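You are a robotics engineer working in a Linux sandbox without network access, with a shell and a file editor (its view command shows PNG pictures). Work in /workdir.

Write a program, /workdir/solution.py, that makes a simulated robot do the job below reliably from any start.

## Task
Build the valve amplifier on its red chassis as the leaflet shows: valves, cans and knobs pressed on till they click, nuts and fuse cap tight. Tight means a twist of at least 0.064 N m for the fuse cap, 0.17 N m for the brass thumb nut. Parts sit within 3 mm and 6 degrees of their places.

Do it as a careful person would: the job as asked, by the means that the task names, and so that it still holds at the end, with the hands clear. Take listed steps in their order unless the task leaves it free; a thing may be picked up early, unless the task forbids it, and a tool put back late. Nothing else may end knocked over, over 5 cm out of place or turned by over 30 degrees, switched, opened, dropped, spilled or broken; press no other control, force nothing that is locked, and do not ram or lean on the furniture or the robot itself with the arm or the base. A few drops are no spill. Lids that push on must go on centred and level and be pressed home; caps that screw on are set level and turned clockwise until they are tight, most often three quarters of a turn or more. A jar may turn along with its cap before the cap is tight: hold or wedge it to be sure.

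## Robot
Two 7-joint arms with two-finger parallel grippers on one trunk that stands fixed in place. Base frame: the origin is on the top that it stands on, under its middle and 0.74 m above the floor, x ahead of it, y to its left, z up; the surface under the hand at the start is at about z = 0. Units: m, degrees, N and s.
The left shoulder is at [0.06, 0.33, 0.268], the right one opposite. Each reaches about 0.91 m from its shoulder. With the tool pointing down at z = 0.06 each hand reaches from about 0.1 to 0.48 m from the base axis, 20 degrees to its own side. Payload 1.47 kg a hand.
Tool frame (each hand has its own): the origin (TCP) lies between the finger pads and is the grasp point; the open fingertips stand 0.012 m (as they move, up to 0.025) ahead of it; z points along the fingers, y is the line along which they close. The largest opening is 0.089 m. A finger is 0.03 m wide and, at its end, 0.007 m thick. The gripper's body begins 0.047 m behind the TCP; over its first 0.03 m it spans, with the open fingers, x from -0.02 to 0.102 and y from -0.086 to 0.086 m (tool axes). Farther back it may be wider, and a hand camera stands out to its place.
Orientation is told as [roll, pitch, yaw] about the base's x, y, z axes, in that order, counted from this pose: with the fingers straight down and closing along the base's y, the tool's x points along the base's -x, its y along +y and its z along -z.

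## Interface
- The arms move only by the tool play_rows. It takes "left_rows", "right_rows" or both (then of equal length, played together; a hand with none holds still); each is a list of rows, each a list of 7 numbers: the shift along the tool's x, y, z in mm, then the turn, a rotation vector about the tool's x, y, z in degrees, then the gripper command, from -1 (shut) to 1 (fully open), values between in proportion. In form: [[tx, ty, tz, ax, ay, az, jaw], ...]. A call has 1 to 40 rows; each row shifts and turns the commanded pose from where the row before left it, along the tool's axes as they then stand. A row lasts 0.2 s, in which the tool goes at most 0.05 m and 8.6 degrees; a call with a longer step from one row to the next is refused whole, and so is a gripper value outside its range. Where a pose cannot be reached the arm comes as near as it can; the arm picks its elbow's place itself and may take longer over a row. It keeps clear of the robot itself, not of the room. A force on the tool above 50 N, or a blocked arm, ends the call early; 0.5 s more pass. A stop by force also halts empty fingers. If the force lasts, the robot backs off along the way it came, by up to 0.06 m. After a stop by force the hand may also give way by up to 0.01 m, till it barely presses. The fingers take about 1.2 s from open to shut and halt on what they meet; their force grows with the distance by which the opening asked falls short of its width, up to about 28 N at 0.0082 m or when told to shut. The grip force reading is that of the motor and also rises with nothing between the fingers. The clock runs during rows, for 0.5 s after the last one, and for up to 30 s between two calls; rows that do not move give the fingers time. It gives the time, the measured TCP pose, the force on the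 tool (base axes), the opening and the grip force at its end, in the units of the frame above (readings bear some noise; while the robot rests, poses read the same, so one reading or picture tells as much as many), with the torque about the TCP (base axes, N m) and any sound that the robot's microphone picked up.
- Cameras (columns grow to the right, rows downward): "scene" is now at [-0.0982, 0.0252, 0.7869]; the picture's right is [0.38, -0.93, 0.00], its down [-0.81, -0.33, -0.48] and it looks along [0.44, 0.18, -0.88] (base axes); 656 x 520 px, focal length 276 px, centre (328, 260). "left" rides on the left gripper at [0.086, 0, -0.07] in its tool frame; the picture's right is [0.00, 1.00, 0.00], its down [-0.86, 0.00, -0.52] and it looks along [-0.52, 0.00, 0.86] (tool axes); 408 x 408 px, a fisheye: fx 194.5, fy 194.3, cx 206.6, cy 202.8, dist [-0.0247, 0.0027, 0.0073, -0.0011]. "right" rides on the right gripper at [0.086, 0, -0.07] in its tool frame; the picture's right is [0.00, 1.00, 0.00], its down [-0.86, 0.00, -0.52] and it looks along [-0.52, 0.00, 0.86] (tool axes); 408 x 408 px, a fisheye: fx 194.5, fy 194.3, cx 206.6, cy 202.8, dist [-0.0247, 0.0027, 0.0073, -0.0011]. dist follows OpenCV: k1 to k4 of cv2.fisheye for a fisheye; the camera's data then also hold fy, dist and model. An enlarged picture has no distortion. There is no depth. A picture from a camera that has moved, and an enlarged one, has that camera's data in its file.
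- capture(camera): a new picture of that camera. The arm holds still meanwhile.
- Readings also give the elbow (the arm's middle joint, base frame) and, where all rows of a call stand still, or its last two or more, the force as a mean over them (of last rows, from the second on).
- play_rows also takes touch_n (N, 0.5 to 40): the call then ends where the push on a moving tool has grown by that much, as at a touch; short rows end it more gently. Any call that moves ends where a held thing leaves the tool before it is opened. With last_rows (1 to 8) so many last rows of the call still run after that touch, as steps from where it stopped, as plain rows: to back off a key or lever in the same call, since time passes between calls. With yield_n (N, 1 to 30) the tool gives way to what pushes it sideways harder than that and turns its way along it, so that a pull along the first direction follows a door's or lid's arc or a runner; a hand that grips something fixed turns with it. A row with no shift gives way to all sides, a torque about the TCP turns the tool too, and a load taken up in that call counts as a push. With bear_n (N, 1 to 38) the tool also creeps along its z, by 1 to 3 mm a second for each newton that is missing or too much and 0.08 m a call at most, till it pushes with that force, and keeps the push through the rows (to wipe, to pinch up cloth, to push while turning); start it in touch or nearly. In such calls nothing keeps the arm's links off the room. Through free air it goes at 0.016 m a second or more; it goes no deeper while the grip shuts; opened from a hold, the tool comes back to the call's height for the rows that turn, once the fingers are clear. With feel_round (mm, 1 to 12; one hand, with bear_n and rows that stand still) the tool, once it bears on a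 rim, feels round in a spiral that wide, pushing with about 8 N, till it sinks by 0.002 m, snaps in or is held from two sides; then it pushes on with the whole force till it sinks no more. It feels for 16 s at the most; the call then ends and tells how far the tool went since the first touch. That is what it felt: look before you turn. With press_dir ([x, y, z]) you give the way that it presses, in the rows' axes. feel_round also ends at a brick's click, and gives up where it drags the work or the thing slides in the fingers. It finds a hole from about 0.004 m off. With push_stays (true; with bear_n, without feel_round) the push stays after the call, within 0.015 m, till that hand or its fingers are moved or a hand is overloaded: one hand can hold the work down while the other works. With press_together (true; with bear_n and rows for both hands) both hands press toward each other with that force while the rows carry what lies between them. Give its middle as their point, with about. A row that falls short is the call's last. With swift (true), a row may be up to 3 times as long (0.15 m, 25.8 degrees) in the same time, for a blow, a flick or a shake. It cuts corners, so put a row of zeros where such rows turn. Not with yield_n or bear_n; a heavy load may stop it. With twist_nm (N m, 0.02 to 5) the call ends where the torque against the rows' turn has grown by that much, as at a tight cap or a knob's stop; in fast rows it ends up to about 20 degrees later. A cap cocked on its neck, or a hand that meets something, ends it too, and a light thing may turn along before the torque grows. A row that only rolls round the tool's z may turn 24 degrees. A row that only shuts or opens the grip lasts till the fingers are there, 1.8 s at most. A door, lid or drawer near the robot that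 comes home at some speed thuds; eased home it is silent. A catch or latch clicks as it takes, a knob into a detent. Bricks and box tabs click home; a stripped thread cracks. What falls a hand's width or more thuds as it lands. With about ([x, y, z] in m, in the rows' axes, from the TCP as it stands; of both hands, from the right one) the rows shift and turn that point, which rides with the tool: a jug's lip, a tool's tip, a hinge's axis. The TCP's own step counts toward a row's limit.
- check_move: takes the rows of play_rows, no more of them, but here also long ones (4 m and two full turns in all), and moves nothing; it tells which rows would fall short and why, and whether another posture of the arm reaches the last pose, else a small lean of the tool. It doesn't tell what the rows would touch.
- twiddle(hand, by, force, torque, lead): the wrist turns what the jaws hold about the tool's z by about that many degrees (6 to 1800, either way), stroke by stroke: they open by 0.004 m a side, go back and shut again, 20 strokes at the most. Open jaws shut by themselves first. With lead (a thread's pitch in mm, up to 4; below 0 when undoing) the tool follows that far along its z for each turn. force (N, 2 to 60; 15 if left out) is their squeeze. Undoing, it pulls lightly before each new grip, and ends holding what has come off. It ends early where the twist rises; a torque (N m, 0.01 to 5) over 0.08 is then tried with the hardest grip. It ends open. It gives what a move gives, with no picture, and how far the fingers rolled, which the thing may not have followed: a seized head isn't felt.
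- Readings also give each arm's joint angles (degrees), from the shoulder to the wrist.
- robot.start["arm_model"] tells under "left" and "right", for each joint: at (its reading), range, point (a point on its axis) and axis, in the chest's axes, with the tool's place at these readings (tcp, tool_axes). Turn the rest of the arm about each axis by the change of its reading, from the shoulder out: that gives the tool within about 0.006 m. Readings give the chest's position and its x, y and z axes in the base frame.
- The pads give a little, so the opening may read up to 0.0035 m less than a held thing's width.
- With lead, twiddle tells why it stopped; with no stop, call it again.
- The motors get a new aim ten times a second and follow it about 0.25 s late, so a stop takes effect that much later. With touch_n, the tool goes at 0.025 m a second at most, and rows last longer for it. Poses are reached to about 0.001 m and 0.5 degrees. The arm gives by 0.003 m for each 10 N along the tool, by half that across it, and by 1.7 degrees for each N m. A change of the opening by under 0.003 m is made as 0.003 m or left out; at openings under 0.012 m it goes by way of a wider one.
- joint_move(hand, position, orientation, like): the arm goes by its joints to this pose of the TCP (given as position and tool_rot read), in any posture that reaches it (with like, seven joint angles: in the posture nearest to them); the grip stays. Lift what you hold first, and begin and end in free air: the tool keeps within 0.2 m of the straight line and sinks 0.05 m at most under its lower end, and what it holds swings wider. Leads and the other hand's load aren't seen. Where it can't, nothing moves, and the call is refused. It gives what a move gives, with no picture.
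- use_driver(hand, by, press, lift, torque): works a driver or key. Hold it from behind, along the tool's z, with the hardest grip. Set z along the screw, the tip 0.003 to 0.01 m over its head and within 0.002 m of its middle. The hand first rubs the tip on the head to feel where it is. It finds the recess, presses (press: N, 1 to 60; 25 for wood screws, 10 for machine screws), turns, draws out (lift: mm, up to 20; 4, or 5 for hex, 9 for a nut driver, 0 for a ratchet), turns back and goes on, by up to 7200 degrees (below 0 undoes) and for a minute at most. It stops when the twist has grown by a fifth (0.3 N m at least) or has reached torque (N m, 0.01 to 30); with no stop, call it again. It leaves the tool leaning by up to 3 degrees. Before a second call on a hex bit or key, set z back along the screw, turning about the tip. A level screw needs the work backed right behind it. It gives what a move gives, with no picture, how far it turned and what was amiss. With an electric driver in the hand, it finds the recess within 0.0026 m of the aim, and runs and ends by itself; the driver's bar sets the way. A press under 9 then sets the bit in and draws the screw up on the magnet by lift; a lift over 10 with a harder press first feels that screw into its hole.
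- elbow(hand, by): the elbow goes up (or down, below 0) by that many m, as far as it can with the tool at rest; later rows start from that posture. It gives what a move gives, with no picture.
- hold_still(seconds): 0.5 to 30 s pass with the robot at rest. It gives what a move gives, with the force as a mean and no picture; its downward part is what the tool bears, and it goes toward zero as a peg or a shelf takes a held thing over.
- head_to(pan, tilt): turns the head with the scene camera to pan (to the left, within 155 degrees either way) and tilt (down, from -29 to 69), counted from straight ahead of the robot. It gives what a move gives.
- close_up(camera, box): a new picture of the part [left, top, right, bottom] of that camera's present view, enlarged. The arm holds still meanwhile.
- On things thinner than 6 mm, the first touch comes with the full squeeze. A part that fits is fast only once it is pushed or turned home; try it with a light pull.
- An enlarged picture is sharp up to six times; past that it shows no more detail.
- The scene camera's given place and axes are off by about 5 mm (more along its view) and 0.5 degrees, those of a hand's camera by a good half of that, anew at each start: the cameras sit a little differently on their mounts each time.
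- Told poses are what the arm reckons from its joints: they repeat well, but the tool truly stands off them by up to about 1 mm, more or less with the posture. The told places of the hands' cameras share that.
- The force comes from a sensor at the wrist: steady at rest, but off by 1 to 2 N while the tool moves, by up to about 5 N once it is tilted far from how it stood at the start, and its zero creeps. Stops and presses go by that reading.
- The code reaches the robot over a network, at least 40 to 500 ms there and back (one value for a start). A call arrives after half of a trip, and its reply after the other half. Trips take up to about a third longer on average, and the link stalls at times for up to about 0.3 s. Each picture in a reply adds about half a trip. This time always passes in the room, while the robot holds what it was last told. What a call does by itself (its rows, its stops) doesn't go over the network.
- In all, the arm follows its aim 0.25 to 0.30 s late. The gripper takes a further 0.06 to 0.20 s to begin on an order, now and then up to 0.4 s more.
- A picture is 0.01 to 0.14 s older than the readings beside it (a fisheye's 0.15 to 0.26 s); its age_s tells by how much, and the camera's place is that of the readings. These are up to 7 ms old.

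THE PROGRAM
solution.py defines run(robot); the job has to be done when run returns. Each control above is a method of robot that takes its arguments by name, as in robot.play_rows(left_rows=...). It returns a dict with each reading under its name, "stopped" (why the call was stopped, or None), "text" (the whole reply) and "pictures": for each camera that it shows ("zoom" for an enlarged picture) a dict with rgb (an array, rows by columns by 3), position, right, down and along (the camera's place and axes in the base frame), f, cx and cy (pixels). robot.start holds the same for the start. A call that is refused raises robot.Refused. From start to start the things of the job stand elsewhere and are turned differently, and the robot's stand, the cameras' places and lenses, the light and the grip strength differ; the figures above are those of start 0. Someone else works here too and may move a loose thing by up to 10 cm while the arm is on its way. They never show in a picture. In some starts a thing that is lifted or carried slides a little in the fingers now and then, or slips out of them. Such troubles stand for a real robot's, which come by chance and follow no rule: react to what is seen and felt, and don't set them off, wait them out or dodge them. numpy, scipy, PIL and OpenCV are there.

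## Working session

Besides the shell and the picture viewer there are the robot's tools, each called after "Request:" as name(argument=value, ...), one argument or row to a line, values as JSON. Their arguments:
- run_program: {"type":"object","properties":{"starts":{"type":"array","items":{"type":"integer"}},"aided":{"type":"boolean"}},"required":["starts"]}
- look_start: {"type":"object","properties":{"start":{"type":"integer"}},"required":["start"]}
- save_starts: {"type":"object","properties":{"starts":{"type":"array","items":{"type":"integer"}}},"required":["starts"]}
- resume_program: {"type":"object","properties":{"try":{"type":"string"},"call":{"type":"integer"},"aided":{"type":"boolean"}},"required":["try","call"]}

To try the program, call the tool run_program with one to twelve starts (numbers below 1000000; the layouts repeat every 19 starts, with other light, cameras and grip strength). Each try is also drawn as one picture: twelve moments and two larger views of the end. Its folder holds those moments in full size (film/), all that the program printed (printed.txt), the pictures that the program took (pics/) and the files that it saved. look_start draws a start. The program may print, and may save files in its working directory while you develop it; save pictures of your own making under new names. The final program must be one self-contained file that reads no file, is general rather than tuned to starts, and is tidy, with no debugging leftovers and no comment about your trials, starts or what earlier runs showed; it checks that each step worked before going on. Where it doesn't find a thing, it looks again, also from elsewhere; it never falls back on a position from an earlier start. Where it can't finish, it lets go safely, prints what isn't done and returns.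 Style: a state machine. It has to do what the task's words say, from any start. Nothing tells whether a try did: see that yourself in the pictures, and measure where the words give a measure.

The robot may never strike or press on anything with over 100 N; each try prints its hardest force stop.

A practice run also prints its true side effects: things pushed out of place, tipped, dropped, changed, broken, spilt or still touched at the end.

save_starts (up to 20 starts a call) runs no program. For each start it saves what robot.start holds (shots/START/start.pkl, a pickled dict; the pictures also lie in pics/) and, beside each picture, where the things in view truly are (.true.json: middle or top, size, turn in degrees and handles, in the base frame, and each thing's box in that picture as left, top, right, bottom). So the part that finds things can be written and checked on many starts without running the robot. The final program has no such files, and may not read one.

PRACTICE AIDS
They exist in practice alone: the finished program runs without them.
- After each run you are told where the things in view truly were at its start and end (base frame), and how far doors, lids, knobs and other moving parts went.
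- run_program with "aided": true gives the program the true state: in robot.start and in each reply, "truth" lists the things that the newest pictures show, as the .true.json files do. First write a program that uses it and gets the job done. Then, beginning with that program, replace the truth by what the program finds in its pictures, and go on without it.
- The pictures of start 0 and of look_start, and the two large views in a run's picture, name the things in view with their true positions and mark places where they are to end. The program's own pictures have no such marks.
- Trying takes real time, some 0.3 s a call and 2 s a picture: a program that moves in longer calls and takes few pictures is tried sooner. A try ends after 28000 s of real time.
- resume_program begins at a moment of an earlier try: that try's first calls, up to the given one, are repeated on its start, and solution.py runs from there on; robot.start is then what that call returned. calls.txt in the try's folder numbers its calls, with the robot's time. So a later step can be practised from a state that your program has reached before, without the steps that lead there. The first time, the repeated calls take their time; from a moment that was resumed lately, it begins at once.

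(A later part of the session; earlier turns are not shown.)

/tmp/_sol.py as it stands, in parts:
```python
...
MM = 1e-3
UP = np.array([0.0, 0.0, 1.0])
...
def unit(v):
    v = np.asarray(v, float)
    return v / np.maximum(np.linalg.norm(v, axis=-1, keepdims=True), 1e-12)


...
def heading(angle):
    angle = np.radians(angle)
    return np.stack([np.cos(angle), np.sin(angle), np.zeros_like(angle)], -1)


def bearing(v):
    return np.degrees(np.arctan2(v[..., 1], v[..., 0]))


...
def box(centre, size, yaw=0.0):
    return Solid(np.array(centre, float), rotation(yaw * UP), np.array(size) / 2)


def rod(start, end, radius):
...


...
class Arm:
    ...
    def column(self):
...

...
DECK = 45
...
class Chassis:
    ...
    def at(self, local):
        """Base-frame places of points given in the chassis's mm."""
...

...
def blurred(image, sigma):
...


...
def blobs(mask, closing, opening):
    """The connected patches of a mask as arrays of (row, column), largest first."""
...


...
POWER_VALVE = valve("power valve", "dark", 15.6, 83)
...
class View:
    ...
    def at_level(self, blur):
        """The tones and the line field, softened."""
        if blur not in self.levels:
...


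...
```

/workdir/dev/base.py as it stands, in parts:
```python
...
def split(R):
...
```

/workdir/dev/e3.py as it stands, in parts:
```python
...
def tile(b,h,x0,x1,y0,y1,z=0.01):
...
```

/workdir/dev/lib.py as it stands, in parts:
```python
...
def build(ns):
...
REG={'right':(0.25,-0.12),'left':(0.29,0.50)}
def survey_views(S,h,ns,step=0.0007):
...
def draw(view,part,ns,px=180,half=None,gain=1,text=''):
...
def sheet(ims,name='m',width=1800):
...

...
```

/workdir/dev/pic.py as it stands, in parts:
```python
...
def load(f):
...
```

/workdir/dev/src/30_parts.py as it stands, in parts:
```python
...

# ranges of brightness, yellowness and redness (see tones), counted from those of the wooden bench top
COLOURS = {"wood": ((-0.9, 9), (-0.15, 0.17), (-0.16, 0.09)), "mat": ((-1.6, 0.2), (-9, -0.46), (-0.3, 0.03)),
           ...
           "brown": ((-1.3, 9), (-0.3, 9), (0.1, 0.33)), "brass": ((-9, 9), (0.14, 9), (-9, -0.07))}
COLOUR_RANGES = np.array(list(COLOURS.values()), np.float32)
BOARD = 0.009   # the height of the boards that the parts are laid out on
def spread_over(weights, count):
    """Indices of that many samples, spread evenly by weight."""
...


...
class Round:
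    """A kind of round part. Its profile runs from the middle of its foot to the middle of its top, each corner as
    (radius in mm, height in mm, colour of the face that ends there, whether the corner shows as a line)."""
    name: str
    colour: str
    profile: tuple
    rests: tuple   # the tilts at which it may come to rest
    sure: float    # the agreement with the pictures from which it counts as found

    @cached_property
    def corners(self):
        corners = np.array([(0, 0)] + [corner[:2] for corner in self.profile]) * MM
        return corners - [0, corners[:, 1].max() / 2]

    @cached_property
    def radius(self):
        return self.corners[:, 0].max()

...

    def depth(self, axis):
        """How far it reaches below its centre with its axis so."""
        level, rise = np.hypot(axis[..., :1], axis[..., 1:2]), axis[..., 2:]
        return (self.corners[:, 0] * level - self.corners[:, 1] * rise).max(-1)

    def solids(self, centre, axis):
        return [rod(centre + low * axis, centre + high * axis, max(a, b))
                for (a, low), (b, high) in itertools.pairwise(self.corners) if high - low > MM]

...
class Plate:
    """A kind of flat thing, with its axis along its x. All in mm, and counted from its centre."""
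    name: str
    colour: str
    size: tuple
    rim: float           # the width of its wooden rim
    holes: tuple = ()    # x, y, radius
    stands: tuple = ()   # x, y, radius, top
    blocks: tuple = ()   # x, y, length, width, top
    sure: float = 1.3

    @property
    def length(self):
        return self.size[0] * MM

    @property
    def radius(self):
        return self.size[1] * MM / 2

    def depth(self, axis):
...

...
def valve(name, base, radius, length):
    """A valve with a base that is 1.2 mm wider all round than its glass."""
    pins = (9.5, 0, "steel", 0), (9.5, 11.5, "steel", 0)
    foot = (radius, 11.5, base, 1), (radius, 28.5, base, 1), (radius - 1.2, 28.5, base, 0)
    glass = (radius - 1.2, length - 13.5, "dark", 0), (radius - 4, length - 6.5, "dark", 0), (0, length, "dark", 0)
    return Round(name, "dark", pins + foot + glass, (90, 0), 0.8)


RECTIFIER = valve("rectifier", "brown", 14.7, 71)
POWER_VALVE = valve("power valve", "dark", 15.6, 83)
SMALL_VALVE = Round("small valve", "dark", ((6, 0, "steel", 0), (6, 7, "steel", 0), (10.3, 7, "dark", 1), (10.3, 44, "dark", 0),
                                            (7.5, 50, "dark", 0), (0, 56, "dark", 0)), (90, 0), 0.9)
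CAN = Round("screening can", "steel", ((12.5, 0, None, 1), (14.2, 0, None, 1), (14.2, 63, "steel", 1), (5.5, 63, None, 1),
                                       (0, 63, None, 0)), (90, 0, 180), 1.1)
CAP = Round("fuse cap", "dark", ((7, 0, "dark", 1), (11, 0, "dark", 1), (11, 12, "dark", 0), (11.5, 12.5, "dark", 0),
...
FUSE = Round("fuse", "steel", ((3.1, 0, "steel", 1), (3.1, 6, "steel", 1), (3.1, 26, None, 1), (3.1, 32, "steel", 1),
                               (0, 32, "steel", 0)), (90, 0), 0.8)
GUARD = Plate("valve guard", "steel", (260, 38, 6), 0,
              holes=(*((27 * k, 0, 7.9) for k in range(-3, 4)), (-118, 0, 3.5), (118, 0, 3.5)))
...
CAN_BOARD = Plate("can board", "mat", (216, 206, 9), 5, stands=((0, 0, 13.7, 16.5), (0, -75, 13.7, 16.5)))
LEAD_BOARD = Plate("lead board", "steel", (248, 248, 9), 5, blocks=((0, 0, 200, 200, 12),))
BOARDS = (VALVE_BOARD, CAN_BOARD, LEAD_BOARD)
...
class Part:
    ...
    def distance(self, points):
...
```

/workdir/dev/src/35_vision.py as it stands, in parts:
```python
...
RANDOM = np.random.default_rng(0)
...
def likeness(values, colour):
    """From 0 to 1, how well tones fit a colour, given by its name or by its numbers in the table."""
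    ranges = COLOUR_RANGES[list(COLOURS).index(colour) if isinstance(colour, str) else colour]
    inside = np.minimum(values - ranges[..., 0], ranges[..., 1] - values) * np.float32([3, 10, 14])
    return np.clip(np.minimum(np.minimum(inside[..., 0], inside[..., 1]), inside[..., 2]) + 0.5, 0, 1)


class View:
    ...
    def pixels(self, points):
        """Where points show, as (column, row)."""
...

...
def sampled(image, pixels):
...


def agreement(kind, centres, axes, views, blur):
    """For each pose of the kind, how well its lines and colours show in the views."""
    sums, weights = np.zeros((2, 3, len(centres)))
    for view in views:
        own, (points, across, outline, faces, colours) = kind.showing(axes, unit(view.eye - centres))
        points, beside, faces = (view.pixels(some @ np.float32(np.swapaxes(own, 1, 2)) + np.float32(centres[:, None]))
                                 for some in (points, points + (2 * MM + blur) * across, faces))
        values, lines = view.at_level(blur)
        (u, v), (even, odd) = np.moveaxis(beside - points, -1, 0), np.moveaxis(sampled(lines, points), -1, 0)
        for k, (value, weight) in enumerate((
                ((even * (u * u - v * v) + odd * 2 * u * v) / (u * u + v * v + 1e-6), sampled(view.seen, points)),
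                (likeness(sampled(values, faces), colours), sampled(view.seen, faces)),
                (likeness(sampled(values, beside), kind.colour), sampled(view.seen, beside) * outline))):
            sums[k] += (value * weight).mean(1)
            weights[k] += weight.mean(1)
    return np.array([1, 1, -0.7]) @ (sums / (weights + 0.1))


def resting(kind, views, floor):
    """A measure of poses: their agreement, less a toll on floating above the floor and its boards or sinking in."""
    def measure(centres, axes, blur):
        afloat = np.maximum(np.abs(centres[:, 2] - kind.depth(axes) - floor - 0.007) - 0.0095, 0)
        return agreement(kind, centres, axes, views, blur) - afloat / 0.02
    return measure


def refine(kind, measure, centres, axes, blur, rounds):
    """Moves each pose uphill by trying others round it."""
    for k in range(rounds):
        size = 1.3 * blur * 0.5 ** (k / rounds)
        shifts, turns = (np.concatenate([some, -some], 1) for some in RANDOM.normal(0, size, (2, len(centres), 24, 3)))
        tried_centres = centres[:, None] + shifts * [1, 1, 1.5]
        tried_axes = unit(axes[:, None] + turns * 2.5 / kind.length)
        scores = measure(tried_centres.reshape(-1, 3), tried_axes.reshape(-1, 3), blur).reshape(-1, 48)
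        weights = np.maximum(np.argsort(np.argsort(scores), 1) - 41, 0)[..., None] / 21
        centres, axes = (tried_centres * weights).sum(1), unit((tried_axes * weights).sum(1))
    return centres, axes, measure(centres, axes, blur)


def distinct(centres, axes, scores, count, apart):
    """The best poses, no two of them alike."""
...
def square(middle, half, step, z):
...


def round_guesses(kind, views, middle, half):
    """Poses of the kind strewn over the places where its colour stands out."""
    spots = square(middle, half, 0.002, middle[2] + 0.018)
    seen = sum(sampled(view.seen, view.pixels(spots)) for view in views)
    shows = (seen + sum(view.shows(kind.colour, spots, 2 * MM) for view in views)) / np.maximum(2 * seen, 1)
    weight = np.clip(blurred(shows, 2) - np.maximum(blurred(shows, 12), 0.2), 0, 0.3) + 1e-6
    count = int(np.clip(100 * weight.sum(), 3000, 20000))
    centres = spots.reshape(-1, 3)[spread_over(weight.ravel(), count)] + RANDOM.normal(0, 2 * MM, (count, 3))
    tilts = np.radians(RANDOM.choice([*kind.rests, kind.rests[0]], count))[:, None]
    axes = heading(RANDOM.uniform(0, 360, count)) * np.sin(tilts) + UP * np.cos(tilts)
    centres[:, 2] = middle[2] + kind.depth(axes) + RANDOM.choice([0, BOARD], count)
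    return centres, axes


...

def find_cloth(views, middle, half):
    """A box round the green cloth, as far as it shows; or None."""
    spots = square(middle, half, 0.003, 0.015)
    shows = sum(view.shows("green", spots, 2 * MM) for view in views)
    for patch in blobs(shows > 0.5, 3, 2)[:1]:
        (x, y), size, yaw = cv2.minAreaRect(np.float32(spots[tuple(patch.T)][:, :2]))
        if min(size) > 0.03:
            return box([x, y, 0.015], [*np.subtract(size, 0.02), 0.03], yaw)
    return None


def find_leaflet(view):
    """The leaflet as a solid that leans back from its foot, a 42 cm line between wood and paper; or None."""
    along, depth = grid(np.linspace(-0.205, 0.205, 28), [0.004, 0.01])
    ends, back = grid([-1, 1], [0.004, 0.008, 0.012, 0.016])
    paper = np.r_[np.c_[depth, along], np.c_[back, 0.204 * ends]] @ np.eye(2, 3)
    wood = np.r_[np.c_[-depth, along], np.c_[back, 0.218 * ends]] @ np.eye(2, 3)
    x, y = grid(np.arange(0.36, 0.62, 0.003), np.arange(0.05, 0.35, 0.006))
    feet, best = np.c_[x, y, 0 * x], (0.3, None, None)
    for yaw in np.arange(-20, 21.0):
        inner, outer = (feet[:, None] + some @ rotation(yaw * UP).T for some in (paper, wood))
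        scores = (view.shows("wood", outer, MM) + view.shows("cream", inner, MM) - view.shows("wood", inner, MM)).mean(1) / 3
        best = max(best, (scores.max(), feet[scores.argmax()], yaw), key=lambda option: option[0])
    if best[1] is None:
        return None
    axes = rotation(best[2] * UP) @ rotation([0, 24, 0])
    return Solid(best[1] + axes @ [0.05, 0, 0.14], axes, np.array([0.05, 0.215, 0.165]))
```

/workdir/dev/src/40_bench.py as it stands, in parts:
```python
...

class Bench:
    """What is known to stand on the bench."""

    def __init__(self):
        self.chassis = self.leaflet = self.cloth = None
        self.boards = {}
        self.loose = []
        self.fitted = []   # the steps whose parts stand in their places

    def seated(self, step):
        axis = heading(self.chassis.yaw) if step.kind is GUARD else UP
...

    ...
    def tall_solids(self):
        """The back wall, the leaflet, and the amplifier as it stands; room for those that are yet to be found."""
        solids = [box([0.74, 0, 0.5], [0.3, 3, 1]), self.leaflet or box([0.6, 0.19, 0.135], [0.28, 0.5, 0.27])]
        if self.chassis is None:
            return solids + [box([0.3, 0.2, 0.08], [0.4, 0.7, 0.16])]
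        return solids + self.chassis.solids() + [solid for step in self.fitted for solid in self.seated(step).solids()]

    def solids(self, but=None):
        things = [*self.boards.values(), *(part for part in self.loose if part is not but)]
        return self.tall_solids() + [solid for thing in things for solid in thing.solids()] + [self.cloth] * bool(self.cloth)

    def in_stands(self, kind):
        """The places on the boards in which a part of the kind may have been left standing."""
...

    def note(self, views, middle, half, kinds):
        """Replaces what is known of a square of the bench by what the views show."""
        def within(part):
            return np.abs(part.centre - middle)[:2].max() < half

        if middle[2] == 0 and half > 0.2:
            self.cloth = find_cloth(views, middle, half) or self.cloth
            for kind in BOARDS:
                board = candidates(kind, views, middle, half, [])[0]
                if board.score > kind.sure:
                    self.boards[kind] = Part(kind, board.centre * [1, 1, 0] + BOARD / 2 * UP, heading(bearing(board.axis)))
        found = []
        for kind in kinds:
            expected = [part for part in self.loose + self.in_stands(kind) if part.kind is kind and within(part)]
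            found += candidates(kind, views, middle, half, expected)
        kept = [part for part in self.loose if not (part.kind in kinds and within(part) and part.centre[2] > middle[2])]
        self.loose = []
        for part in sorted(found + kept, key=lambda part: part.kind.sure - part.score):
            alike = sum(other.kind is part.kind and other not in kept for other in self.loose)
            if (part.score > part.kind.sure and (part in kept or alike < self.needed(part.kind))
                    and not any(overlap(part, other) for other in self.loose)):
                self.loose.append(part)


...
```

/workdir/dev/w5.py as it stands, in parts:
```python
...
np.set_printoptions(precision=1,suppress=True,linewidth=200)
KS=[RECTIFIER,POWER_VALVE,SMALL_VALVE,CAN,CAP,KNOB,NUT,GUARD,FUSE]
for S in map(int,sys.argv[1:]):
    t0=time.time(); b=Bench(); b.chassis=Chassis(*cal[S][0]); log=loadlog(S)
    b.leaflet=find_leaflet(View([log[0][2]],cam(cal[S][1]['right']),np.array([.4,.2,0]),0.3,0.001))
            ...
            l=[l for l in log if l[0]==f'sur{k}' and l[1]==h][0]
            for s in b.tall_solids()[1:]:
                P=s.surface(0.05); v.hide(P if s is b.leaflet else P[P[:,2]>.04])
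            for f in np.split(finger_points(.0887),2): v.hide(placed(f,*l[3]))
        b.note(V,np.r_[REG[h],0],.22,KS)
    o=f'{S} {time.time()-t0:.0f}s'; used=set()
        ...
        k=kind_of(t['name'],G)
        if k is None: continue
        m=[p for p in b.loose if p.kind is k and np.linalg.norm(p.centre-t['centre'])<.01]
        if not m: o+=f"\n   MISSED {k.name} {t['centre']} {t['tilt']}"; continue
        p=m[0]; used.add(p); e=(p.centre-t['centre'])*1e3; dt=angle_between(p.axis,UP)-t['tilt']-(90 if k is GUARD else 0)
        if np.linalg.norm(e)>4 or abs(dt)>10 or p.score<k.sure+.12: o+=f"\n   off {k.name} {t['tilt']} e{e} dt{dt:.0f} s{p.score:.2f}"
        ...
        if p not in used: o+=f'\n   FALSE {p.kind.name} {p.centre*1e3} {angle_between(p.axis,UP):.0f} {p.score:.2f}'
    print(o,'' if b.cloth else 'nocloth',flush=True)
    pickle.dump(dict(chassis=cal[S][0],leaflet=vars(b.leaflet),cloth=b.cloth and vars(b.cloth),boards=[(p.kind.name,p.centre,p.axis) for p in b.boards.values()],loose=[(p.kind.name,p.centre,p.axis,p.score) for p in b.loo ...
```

```bash
cd /workdir/dev; python - <<'E'
s=open('src/30_parts.py').read()
a=s.index("    def depth(self, axis):\n        \"\"\"How far"); b=s.index("    def solids(self, centre, axis):\n        return [rod")
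s=s[:a]+'''    def underside(self, axes):
        """For each axis, the lowest points of the profile's corners, counted from the centre."""
        down = unit(axes * axes[:, 2:] - UP)
        return self.corners[:, :1] * down[:, None] + self.corners[:, 1:] * axes[:, None]

'''+s[b:]
s=s.replace('''    def depth(self, axis):
        return self.size[2] * MM / 2 + self.length / 2 * np.abs(axis[..., 2])
''','''    def underside(self, axes):
        return np.linspace(-0.4, 0.4, 5)[:, None] * self.length * axes[:, None] - self.size[2] * MM / 2 * UP
''')
open('src/30_parts.py','w').write(s)

s=open('src/35_vision.py').read()
a=s.index('def resting'); b=s.index('def refine')
s=s[:a]+s[b:]
a=s.index('def round_guesses'); b=s.index('def find_cloth')
s=s[:a]+'''class Patch:
    """A square of the bench: views of it, and the heights of the things in it on which parts may rest."""

    def __init__(self, views, middle, half, solids):
        self.views, self.middle, self.half = views, middle * [1, 1, 0], half
        self.spots = square(middle, half + 0.05, 0.002, 0)
        self.relief = np.zeros(self.spots.shape[:2])
        for solid in solids:
            inside = solid.distance(self.spots + solid.centre[2] * UP) < -0.003
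            self.relief = np.maximum(self.relief, inside * (solid.centre[2] + solid.half[2]))

    def holds(self, part):
        return np.abs(part.centre - self.middle)[:2].max() < self.half

    def ground(self, points):
        cells = np.clip(np.rint((points - self.spots[0, 0]) / 0.002), 0, len(self.relief) - 1).astype(int)
        return self.relief[cells[..., 0], cells[..., 1]]

    def afloat(self, kind, centres, axes):
        """How far each pose is above what lies under it."""
        points = centres[:, None] + kind.underside(axes)
        return (points[..., 2] - self.ground(points)).min(1)

    def round_guesses(self, kind):
        """Poses of the kind strewn over the places where its colour stands out."""
        spots = square(self.middle, self.half, 0.002, 0.012)
        spots[..., 2] += self.ground(spots)
        seen = sum(sampled(view.seen, view.pixels(spots)) for view in self.views)
        shows = (seen + sum(view.shows(kind.colour, spots, 2 * MM) for view in self.views)) / np.maximum(2 * seen, 1)
        weight = np.clip(blurred(shows, 2) - np.maximum(blurred(shows, 12), 0.2), 0, 0.3) + 1e-6
        count = int(np.clip(100 * weight.sum(), 3000, 20000))
        centres = spots.reshape(-1, 3)[spread_over(weight.ravel(), count)] + RANDOM.normal(0, 2 * MM, (count, 3))
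        tilts = np.radians(RANDOM.choice([*kind.rests, kind.rests[0]], count))[:, None]
        axes = heading(RANDOM.uniform(0, 360, count)) * np.sin(tilts) + UP * np.cos(tilts)
        return centres - self.afloat(kind, centres, axes)[:, None] * UP, axes

    def plate_guesses(self, kind):
        """Level poses of the kind at which a rectangle of its size is best filled with its colour."""
        spots = square(self.middle, self.half + 0.1, 0.004, 0.018 if kind is GUARD else BOARD / 2)
        shows = np.float32(sum(view.shows(kind.colour, spots, 2 * MM) for view in self.views))
        offsets, poses = square([0, 0], 0.182, 0.004, 0), []
        for axis in heading(np.arange(0, 180, 2.0)):
            inside = (np.abs(offsets @ kind.axes(axis)) < (np.array(kind.size) / 2 - kind.rim) * MM)[..., :2].all(-1)
            match = cv2.filter2D(shows, -1, np.float32(inside), borderType=cv2.BORDER_CONSTANT)
            poses += [(spots.reshape(-1, 3)[match.argmax()], way * axis) for way in (1, -1)]
        return map(np.array, zip(*poses))

    def candidates(self, kind, expected=()):
        """The likeliest poses of the kind, with those to which the expected parts lead; the best first."""
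        def measure(centres, axes, blur):
            afloat = self.afloat(kind, centres, axes)
            toll = np.maximum(afloat - 0.003, 0) / 0.04 + np.maximum(-afloat - 0.001, 0) / 0.012
            return agreement(kind, centres, axes, self.views, blur) - toll

        centres, axes = self.round_guesses(kind) if isinstance(kind, Round) else self.plate_guesses(kind)
        scores = np.concatenate([measure(centres[k:k + 1000], axes[k:k + 1000], 2 * MM) for k in range(0, len(axes), 1000)])
        count = 10 if isinstance(kind, Round) and self.half > 0.1 else 3
        centres, axes = distinct(centres, axes, scores, 3 * count, 0.012)
        centres, axes = distinct(*refine(kind, measure, centres, axes, 2 * MM, 6), count, 0.008)
        centres = np.vstack([centres, centres, *(part.centre for part in expected)])
        axes = np.vstack([axes, -axes, *(part.axis for part in expected)])
        centres, axes = distinct(*refine(kind, measure, centres, axes, MM, 10), count + 2 + len(expected), 0.005)
        found = [Part(kind, *pose) for pose in zip(*refine(kind, measure, centres, axes, 0.5 * MM, 8))]
        return sorted(found, key=lambda part: -part.score)

    def cloth(self):
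        """A box round the green cloth, as far as it shows; or None."""
        spots = square(self.middle, self.half, 0.003, 0.015)
        for blob in blobs(sum(view.shows("green", spots, 2 * MM) for view in self.views) > 0.5, 3, 2)[:1]:
            (x, y), size, yaw = cv2.minAreaRect(np.float32(spots[tuple(blob.T)][:, :2]))
            if min(size) > 0.03:
                return box([x, y, 0.015], [*np.subtract(size, 0.02), 0.03], yaw)
        return None


'''+s[s.index('def find_leaflet'):]
open('src/35_vision.py','w').write(s)

s=open('src/40_bench.py').read()
s=s.replace('''    def __init__(self):
        self.chassis =''','''    def __init__(self, arms):
        self.columns = [rod([0, 0, 0], [-0.03, 0, 0.7], 0.055), *(arm.column() for arm in arms)]
        self.chassis =''')
s=s.replace('''        """The back wall, the leaflet, and the amplifier as it stands; room for those that are yet to be found."""
        solids = [box([0.74, 0, 0.5], [0.3, 3, 1]), self.leaflet or box([0.6, 0.19, 0.135], [0.28, 0.5, 0.27])]
        if self.chassis is None:
            return solids + [box([0.3, 0.2, 0.08], [0.4, 0.7, 0.16])]
        return solids + self.chassis.solids() + [solid for step in self.fitted for solid in self.seated(step).solids()]
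''','''        """The robot's columns, the leaflet and the amplifier; room for them all over if they are yet to be found."""
        solids = [*self.columns, self.leaflet or box([0.6, 0.19, 0.135], [0.28, 0.5, 0.27])]
        if self.chassis is None:
            return solids + [box([0.3, 0.2, 0.08], [0.4, 0.7, 0.16])]
        return solids + self.chassis.solids() + [solid for step in self.fitted for solid in self.seated(step).solids()]
''')
s=s.replace('''        return self.tall_solids() + [solid for thing in things for solid in thing.solids()] + [self.cloth] * bool(self.cloth)
''','''        return [BACK_WALL, *self.tall_solids(), *(solid for thing in things for solid in thing.solids()),
                *filter(None, [self.cloth])]
''')
s=s.replace('''

class Bench:''','''
BACK_WALL = box([0.75, 0, 0.5], [0.3, 3, 1])


class Bench:''')
a=s.index("    def note("); b=s.index("        self.loose = []\n        for part in sorted")
s=s[:a]+'''    def note_boards(self, patch):
        self.cloth = patch.cloth() or self.cloth
        for kind in BOARDS:
            board = patch.candidates(kind)[0]
            if board.score > kind.sure:
                self.boards[kind] = Part(kind, board.centre * [1, 1, 0] + BOARD / 2 * UP, heading(bearing(board.axis)))

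    def supports(self):
        return self.columns + self.chassis.solids()[:3] + [board.solids()[0] for board in self.boards.values()]

    def note_parts(self, patch, kinds):
        """Replaces what is known of these kinds in a patch of the bench by what it shows."""
        found = []
        for kind in kinds:
            expected = [part for part in self.loose + self.in_stands(kind) if part.kind is kind and patch.holds(part)]
            found += patch.candidates(kind, expected)
        kept = [part for part in self.loose if not (part.kind in kinds and patch.holds(part))]
'''+s[b:]
open('src/40_bench.py','w').write(s)
s=open('w5.py').read()
s=s.replace("b=Bench();","b=Bench(arms(S,G));").replace("b.tall_solids()[1:]","b.tall_solids()[3:]").replace("b.note(V,np.r_[REG[h],0],.22,KS)","b.note_boards(Patch(V,np.r_[REG[h],0],.22,[])); b.note_parts(Patch(V,np.r_[REG[h],0],.22,b.supports()),KS)")
s=s.replace("used.add(p);","used.add(p); print('T',k.name.replace(' ','_'),t['tilt'],round(p.score,2),file=sys.stderr);").replace(",GUARD,FUSE]",",GUARD]").replace("if k is None: continue","if k is None or k is FUSE: continue")
open('w5.py','w').write(s)
s=open('lib.py').read()
s+='''
def startof(S): return pickle.load(open(f'/workdir/shots/{S%19}/start.pkl','rb'))
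def arms(S,ns):
    st=startof(S); return [ns['Arm'](st['arm_model'][h],st['chest position'],st['chest axes']) for h in('left','right')]
'''
open('lib.py','w').write(s)
E
cat > both.sh <<'E'
export OMP_NUM_THREADS=1 OPENBLAS_NUM_THREADS=1; python $1 $(seq 100 109) > /tmp/a.txt 2>/tmp/a.err & python $1 $(seq 110 118) > /tmp/b.txt 2>/tmp/b.err; wait; cat /tmp/a.txt /tmp/b.txt; grep -hv '^T ' /tmp/a.err /tmp/b.err | tail
E
bash both.sh w5.py; cat /tmp/?.err | grep '^T' | python -c "
import sys,collections,numpy as np
d=collections.defaultdict(list)
for l in sys.stdin: _,n,t,s=l.split(); d[n,60<float(t)<120].append(float(s))
for k,v in sorted(d.items()): print(k,len(v),sorted(v)[:3],np.median(v))"
```

```text
100 16s
   off screening can 90 e[-0.8  3.9  0.1] dt1 s1.52
   off thumb nut 0 e[-0.8 -2.2 -0. ] dt11 s2.03
   FALSE small valve [ 307.5 -149.9   39.4] 9 1.19 
101 15s
   FALSE small valve [305.9   6.5  40.5] 13 1.06
   FALSE small valve [ 306.1 -146.9   41.8] 8 1.02 
102 14s
   off thumb nut 90 e[-0.3  3.7  1.8] dt-1 s1.78
   FALSE small valve [314.3 -70.6  40.3] 10 1.16
   FALSE small valve [311.9   7.8  42.4] 12 1.13
   FALSE screening can [ 32.7 -22.   35.9] 9 1.14 
103 16s
   off power valve 91 e[ 0.3 -0.5  1.2] dt-1 s0.92
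   FALSE small valve [ 304.5 -149.8   40.7] 1 1.07
   FALSE small valve [306.9   6.6  42. ] 12 1.05 
104 16s
   FALSE small valve [306.  -69.6  40.2] 3 1.08
   FALSE small valve [ 303.7 -148.4   40.6] 6 1.08 
105 15s
   MISSED fuse cap [0.347, -0.248, 0.011] 88
   off thumb nut 0 e[ 1.2 -1.1 -1.1] dt14 s1.93
   FALSE small valve [ 342.  -244.4   20.6] 60 1.51
   FALSE small valve [309.6 -71.6  40.3] 10 1.11
   FALSE rectifier [338.2 356.3  80.5] 2 0.91 
106 16s
   FALSE small valve [305.2   7.1  42.2] 14 1.02
   FALSE screening can [43.4 25.6 37.6] 155 1.20 
107 17s
   MISSED power valve [0.31, 0.048, 0.024] 91
   MISSED fuse cap [0.23, -0.045, 0.025] 0
   FALSE small valve [230.2 -46.3  40.1] 16 1.40
   FALSE small valve [ 305.2 -152.7   40.4] 2 1.25
   FALSE power valve [245.3  68.   16.7] 90 0.93 
108 17s
   off small valve 90 e[0.3 1.1 1.2] dt11 s1.22
   FALSE small valve [ 306.2 -152.8   40.7] 4 1.15
   FALSE small valve [308.6 -73.4  39.7] 11 1.07 
109 16s
   MISSED fuse cap [0.222, -0.196, 0.021] 90
   FALSE small valve [ 224.1 -194.2   37.7] 22 1.27
   FALSE small valve [ 300.1 -151.    38.2] 15 1.08 
110 16s
   off knob 0 e[-0.1  2.1 -5. ] dt9 s1.62
   FALSE small valve [ 305.5 -145.9   40.8] 9 1.15
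   FALSE small valve [306.1   7.2  41. ] 13 1.14 
111 15s
   FALSE small valve [307.1 -73.3  40.2] 11 1.21
   FALSE small valve [ 303.8 -151.1   41. ] 1 1.20 
112 14s
   off knob 0 e[0.9 0.5 0.8] dt11 s1.66
   MISSED fuse cap [0.23, -0.045, 0.025] 0
   FALSE small valve [226.9 -46.4  41.5] 10 1.32
   FALSE small valve [ 305.8 -151.6   41.4] 0 1.15
   FALSE screening can [ 31.3 -23.9  33.5] 12 1.11 
113 15s
   FALSE small valve [307.1   6.5  41.4] 14 1.08
   FALSE small valve [ 309.2 -148.5   39.3] 10 1.05 
114 15s
   off knob 180 e[-0.6  1.5  0.7] dt-15 s1.85
   off knob 86 e[ 0.2 -1.3  1.7] dt-12 s1.84
   FALSE small valve [ 304.6 -145.8   40.6] 9 1.01 
115 16s
   off small valve 90 e[ 0.3 -2.2  4.3] dt6 s1.19
   MISSED screening can [0.301, 0.609, 0.021] 77
   MISSED fuse cap [0.231, -0.058, 0.025] 0
   FALSE small valve [231.4 -58.4  40.5] 16 1.32
   FALSE screening can [502.9 519.   24. ] 90 1.51
   FALSE small valve [311.2 -82.8  39.1] 10 1.07 
116 16s
   FALSE small valve [307.3   5.4  37.2] 19 1.17
   FALSE small valve [ 306.9 -148.6   40.6] 9 1.15 
117 17s
   FALSE small valve [ 305.  -148.1   41.5] 5 1.15
   FALSE small valve [305.  -72.3  42.5] 7 1.11 
118 17s
   FALSE small valve [ 303.5 -148.    41.9] 4 1.03
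   FALSE small valve [303.4   6.1  40.6] 16 1.00
   FALSE screening can [ 28.  -31.2  16.5] 84 1.10 
('fuse_cap', True) 14 [1.59, 1.61, 1.63] 1.73
('knob', False) 55 [1.39, 1.55, 1.58] 1.77
('knob', True) 2 [1.75, 1.84] 1.795
('power_valve', False) 18 [1.1, 1.11, 1.12] 1.2650000000000001
('power_valve', True) 19 [0.92, 0.94, 1.01] 1.21
('rectifier', False) 1 [1.42] 1.42
('rectifier', True) 18 [1.08, 1.17, 1.23] 1.31
('screening_can', True) 37 [1.38, 1.4, 1.42] 1.66
('small_valve', True) 38 [1.16, 1.17, 1.19] 1.32
('thumb_nut', False) 33 [1.63, 1.67, 1.7] 1.99
('thumb_nut', True) 5 [1.53, 1.58, 1.6] 1.6
('valve_guard', False) 19 [1.99, 2.04, 2.05] 2.17
```

```bash
cd /workdir/dev; python - <<'E'
s=open('src/30_parts.py').read()
s=s.replace('''        """For each axis, the lowest points of the profile's corners, counted from the centre."""
        down = unit(axes * axes[:, 2:] - UP)
        return self.corners[:, :1] * down[:, None] + self.corners[:, 1:] * axes[:, None]
''','''        """For each axis, the lowest points of the profile's corners and the two flanks, counted from the centre."""
        down = unit(axes * axes[:, 2:] - UP)[:, None]
        flank = self.radius * np.cross(down, axes[:, None])
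        return np.hstack([self.corners[:, :1] * down + self.corners[:, 1:] * axes[:, None], flank, -flank])
''')
s=s.replace('''    sure: float    # the agreement with the pictures from which it counts as found
''','''    sure: float    # the agreement with the pictures from which it counts as found
    doubt: float = 0.0   # how much more it takes if it seems to stand on end, as then it looks like many a thing
''')
s=s.replace("    sure: float = 1.3\n","    sure: float = 1.3\n    doubt: float = 0.0\n")
s=s.replace("(90, 0), 0.8)\n\n\nRECT","(90, 0), 0.78, 0.15)\n\n\nRECT").replace('''(0, 56, "dark", 0)), (90, 0), 0.9)''','''(0, 56, "dark", 0)), (90, 0), 0.95, 0.45)''').replace("(90, 0, 180), 1.1)","(90, 0, 180), 1.15, 0.15)")
open('src/30_parts.py','w').write(s)
s=open('src/35_vision.py').read()
s=s.replace("            return agreement(kind, centres, axes, self.views, blur) - toll\n","            toll += kind.doubt * np.clip(4 * np.abs(axes[:, 2]) - 1.2, 0, 1)\n            return agreement(kind, centres, axes, self.views, blur) - toll\n")
open('src/35_vision.py','w').write(s)
s=open('src/40_bench.py').read()
s=s.replace("self.columns = [rod([0, 0, 0], [-0.03, 0, 0.7], 0.055), *(arm.column() for arm in arms)]","self.columns = [rod([0, 0, 0], [0, 0, 0.04], 0.06), rod([0, 0, 0], [-0.03, 0, 0.7], 0.055),\n                        *(arm.column() for arm in arms)]")
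s=s.replace("        return self.columns + self.chassis.solids()[:3] + [board.solids()[0] for board in self.boards.values()]\n","""        boards = [solid for board in self.boards.values() for solid in board.solids() if solid.half[1] > 0.05]
        return self.columns + self.chassis.solids()[:3] + boards
""")
open('src/40_bench.py','w').write(s)
s=open('w5.py').read()
s=s.replace("b.tall_solids()[3:]","b.tall_solids()[4:]")
open('w5.py','w').write(s)
E
bash both.sh w5.py
```

```text
100 14s
   MISSED power valve [0.305, -0.07, 0.053] 0
   off thumb nut 0 e[-0.9 -2.2  0.3] dt10 s2.04
   FALSE power valve [240.   67.9  16.4] 93 0.98 
101 13s
   off screening can 90 e[0.4 0.5 4.1] dt-4 s1.42
   off knob 180 e[0.2 2.4 0.6] dt-16 s1.72 
102 13s
   off thumb nut 90 e[-0.1  3.9  1.6] dt-1 s1.78
   FALSE knob [ 47.9 -27.5  52.2] 76 1.21 
103 13s
   FALSE power valve [213.8 289.3  45.1] 91 0.86 
104 12s 
105 13s
   off thumb nut 0 e[ 1.2 -1.2 -1.3] dt14 s1.94
   FALSE rectifier [319.1 348.2  65.7] 87 0.85 
106 13s
   FALSE screening can [48.3 21.2 62.7] 73 1.26 
107 14s
   MISSED power valve [0.31, 0.048, 0.024] 91
   off fuse cap 0 e[3.  1.6 1.8] dt18 s1.51
   off thumb nut 0 e[-0.2 -2.4  0. ] dt11 s2.05
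   FALSE power valve [244.6  68.7  15.3] 90 0.95 
108 14s
   off small valve 90 e[0.3 1.2 1.4] dt11 s1.22 
109 14s 
110 14s
   off knob 0 e[ 0.   2.2 -5.1] dt7 s1.63 
111 13s
   FALSE power valve [335.2 289.6  45.5] 91 0.87 
112 13s 
113 13s
   FALSE screening can [51.3 21.1 62. ] 74 1.16
   FALSE rectifier [384.5 326.3  65.7] 108 0.79 
114 12s
   off knob 180 e[-0.6  1.4  0.5] dt-14 s1.85
   off knob 86 e[ 0.4 -1.4  1.6] dt-12 s1.84 
115 13s
   off small valve 90 e[ 0.8 -2.1  4.4] dt5 s1.18
   off screening can 77 e[-0.6 -4.   3.1] dt0 s1.39 
116 13s
   FALSE power valve [235.9 289.7  45.8] 93 1.01 
117 13s 
118 15s
   off knob 90 e[-0.6  0.7  3.8] dt-76 s1.33
   FALSE power valve [364.6 290.6  48. ] 95 0.94 
```

```bash
cd /workdir/dev; cat > w6.py <<'E'
from lib import *
build(globals()); G=globals()
cal=pickle.load(open('cal.pkl','rb')); ims=[]
np.set_printoptions(precision=2,suppress=True,linewidth=200)
for S,h,c,a in((107,'right',(.31,.048,.024),None),(107,'right',(.2446,.0687,.015),(1,0,0)),(100,'right',(.24,.068,.016),(1,0,0)),(116,'left',(.236,.29,.045),(1,0,0))):
    V=survey_views(S,h,G); c=np.array(c)
    ax=heading(np.arange(0,360,3.)); sc=agreement(POWER_VALVE,np.tile(c,(120,1)),ax,V,.001); p=Part(POWER_VALVE,c,ax[sc.argmax()]); print(sc.max())
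    for v in V:
        ims.append(draw(v,p,G,225,0.07,1.4))
        ch=Chassis(*cal[S][0]); 
        P=np.array([[[x,ch.at([135,0,0])[1],z] for x in(.22,.25,.28)] for z in(.01,.025,.04)])
        if h=='right': print(sampled(v.at_level(.001)[0],v.pixels(P)).mean(1).tolist())
sheet(ims)
E
python w6.py
```

```text
0.7140996945110749
[[-1.5137519836425781, -0.012024655938148499, 0.42508038878440857], [0.0, 0.0, 0.0], [0.0, 0.0, 0.0]]
[[-1.4556241035461426, 0.042465995997190475, 0.30535611510276794], [0.0, 0.0, 0.0], [0.0, 0.0, 0.0]]
0.8561832550427546
[[-1.5137519836425781, -0.012024655938148499, 0.42508038878440857], [0.0, 0.0, 0.0], [0.0, 0.0, 0.0]]
[[-1.4556241035461426, 0.042465995997190475, 0.30535611510276794], [0.0, 0.0, 0.0], [0.0, 0.0, 0.0]]
0.8449407429669276
[[-1.488214373588562, -0.04639764130115509, 0.46036532521247864], [0.0, 0.0, 0.0], [0.0, 0.0, 0.0]]
[[-1.3951401710510254, 0.02210388518869877, 0.32731226086616516], [0.0, 0.0, 0.0], [0.0, 0.0, 0.0]]
0.8090833084067354
```

View /workdir/pics/m.png

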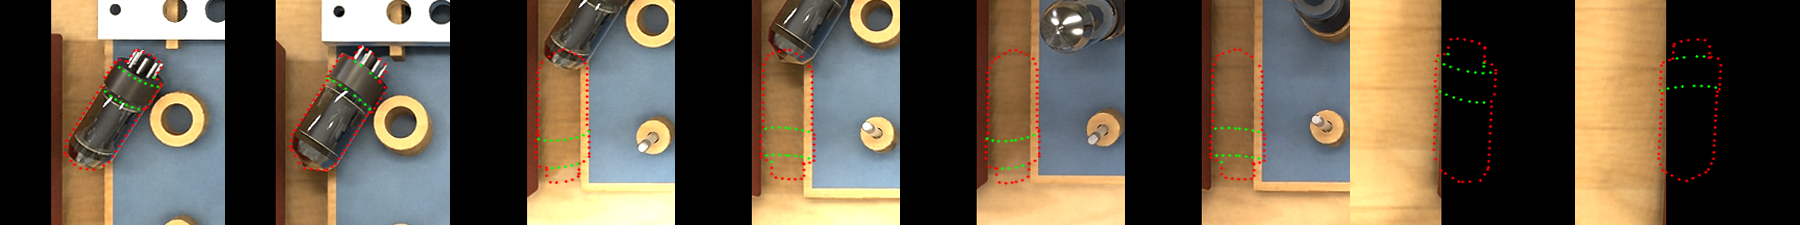

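```bash
cd /workdir/dev; python - <<'E'
s=open('src/30_parts.py').read()
a=s.index('# ranges of'); b=s.index('COLOUR_RANGES')
s=s[:a]+'''# ranges of lightness, yellowness and redness (see tones and likeness), counted from those of the wooden bench top
COLOURS = {"wood": ((-1.0, 9), (-0.15, 0.17), (-0.16, 0.09)), "mat": ((-2.6, -0.5), (-9, -0.46), (-0.3, 0.03)),
           "green": ((-9, 9), (-9, 0.0), (-9, -0.33)), "dark": ((-9, -1.05), (-0.54, 0.7), (-0.3, 0.14)),
           "steel": ((-1.1, 9), (-0.47, -0.15), (-0.1, 0.1)), "cream": ((-0.7, 9), (-0.38, -0.1), (-0.12, 0.04)),
           "brown": ((-1.3, 9), (-0.3, 9), (0.1, 0.33)), "brass": ((-9, 9), (0.14, 9), (-9, -0.07))}
'''+s[b:]
s=s.replace("blocks=((0, 0, 200, 200, 12),))","blocks=((0, 0, 200, 200, 12),), sure=1.0)")
open('src/30_parts.py','w').write(s)
s=open('src/35_vision.py').read()
s=s.replace('''    """From 0 to 1, how well tones fit a colour, given by its name or by its numbers in the table."""
''','''    """From 0 to 1, how well tones fit a colour, given by its name or by its numbers in the table.
    Yellow counts as light, so that wood in shadow does not pass for a dark part."""
    values = values + values[..., 1:2] * np.float32([1.5, 0, 0])
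''')
s=s.replace("    return np.array([1, 1, -0.7]) @ (sums / (weights + 0.1))","    return np.array([1, 1, -0.7]) @ (sums / (weights + 0.1)) * (weights[0] / len(views)) ** 0.35")
s=s.replace('''    def __init__(self, views, middle, half, solids):
        self.views, self.middle, self.half = views, middle * [1, 1, 0], half
        self.spots = square(middle, half + 0.05, 0.002, 0)
        self.relief = np.zeros(self.spots.shape[:2])
        for solid in solids:
            inside = solid.distance(self.spots + solid.centre[2] * UP) < -0.003
            self.relief = np.maximum(self.relief, inside * (solid.centre[2] + solid.half[2]))
''','''    def __init__(self, views, middle, half, supports=(), barred=()):
        self.views, self.middle, self.half = views, middle * [1, 1, 0], half
        self.spots = square(middle, half + 0.05, 0.002, 0)
        self.relief = np.zeros(self.spots.shape[:2])
        for solid, top in [(solid, solid.centre[2] + solid.half[2]) for solid in supports] + [(solid, 1) for solid in barred]:
            self.relief = np.maximum(self.relief, top * (solid.distance(self.spots + solid.centre[2] * UP) < -0.003))
''')
s=s.replace("spots[..., 2] += self.ground(spots)","spots[..., 2] += np.minimum(self.ground(spots), DECK * MM)")
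open('src/35_vision.py','w').write(s)
s=open('src/40_bench.py').read()
a=s.index("    def supports(self)"); b=s.index("    def note_parts")
s=s[:a]+'''    def patch(self, views, middle, half):
        """The patch that the views show: of the chassis's deck if its middle is that high, else of the bench."""
        body, *fixtures = self.chassis.solids()
        if middle[2] > DECK * MM:
            return Patch(views, middle, half, [body], fixtures[:2] + self.columns)
        boards = [solid for board in self.boards.values() for solid in board.solids() if solid.half[1] > 0.05]
        return Patch(views, middle, half, boards, [body] + self.columns)

'''+s[b:]
open('src/40_bench.py','w').write(s)
s=open('w5.py').read()
s=s.replace("Patch(V,np.r_[REG[h],0],.22,b.supports())","b.patch(V,np.r_[REG[h],0],.22)").replace("'' if b.cloth","[round(p.score,1) for p in b.boards.values()].__len__(),'' if b.cloth")
open('w5.py','w').write(s)
E
cat > tsum.sh <<'E'
cat /tmp/?.err | grep '^T' | python -c "
import sys,collections,numpy as np
d=collections.defaultdict(list)
for l in sys.stdin: _,n,t,s=l.split(); d[n,60<float(t)<120].append(float(s))
for k,v in sorted(d.items()): print(k,len(v),sorted(v)[:3],np.median(v))"
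E
bash both.sh w5.py; bash tsum.sh
```

```text
100 16s
   off screening can 90 e[-0.9  4.   0. ] dt1 s1.53 3 
101 16s
   off screening can 90 e[0.6 0.4 4.2] dt-3 s1.40 3 
102 15s
   off thumb nut 0 e[-0.4  0.8  1.5] dt11 s2.02
   off thumb nut 90 e[-0.2  3.7  1.9] dt-1 s1.78 3 
103 16s 3 
104 15s 3 
105 16s
   off thumb nut 0 e[ 1.3 -1.  -1.3] dt14 s1.92 3 
106 16s 3 
107 17s
   off fuse cap 0 e[2.8 1.8 1.6] dt18 s1.43 3 
108 17s 3 
109 17s 3 
110 18s
   off small valve 90 e[ 0.1 -5.5 -1.3] dt-12 s1.04
   off small valve 90 e[-0.1  1.1 -1.2] dt1 s1.01
   off knob 0 e[-0.   2.1 -5.3] dt5 s1.66 3 
111 16s 3 
112 16s 3 
113 16s 3 
114 15s
   off knob 180 e[-0.7  1.5  0.5] dt-14 s1.83
   off knob 86 e[ 0.3 -1.3  1.7] dt-13 s1.84 3 
115 17s
   off small valve 90 e[ 0.3 -2.3  4.3] dt6 s1.07
   off screening can 77 e[-0.5 -4.   2.9] dt0 s1.38
   off small valve 90 e[ 1.8 -5.7  1. ] dt-7 s1.05 3 
116 17s 3 
117 17s 3 
118 18s
   off thumb nut 0 e[-1.   1.9  0.8] dt10 s2.02 3 
('fuse_cap', False) 3 [1.43, 1.56, 1.57] 1.56
('fuse_cap', True) 16 [1.55, 1.58, 1.6] 1.72
('knob', False) 55 [1.4, 1.53, 1.54] 1.75
('knob', True) 2 [1.75, 1.84] 1.795
('power_valve', False) 18 [1.0, 1.03, 1.03] 1.1400000000000001
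('power_valve', True) 20 [1.02, 1.02, 1.03] 1.1549999999999998
('rectifier', False) 1 [1.16] 1.16
('rectifier', True) 18 [1.07, 1.17, 1.18] 1.24
('screening_can', True) 38 [1.37, 1.38, 1.4] 1.63
('small_valve', True) 38 [1.01, 1.04, 1.05] 1.24
('thumb_nut', False) 33 [1.62, 1.65, 1.69] 2.0
('thumb_nut', True) 5 [1.53, 1.59, 1.65] 1.65
('valve_guard', False) 19 [1.99, 2.04, 2.06] 2.17
```

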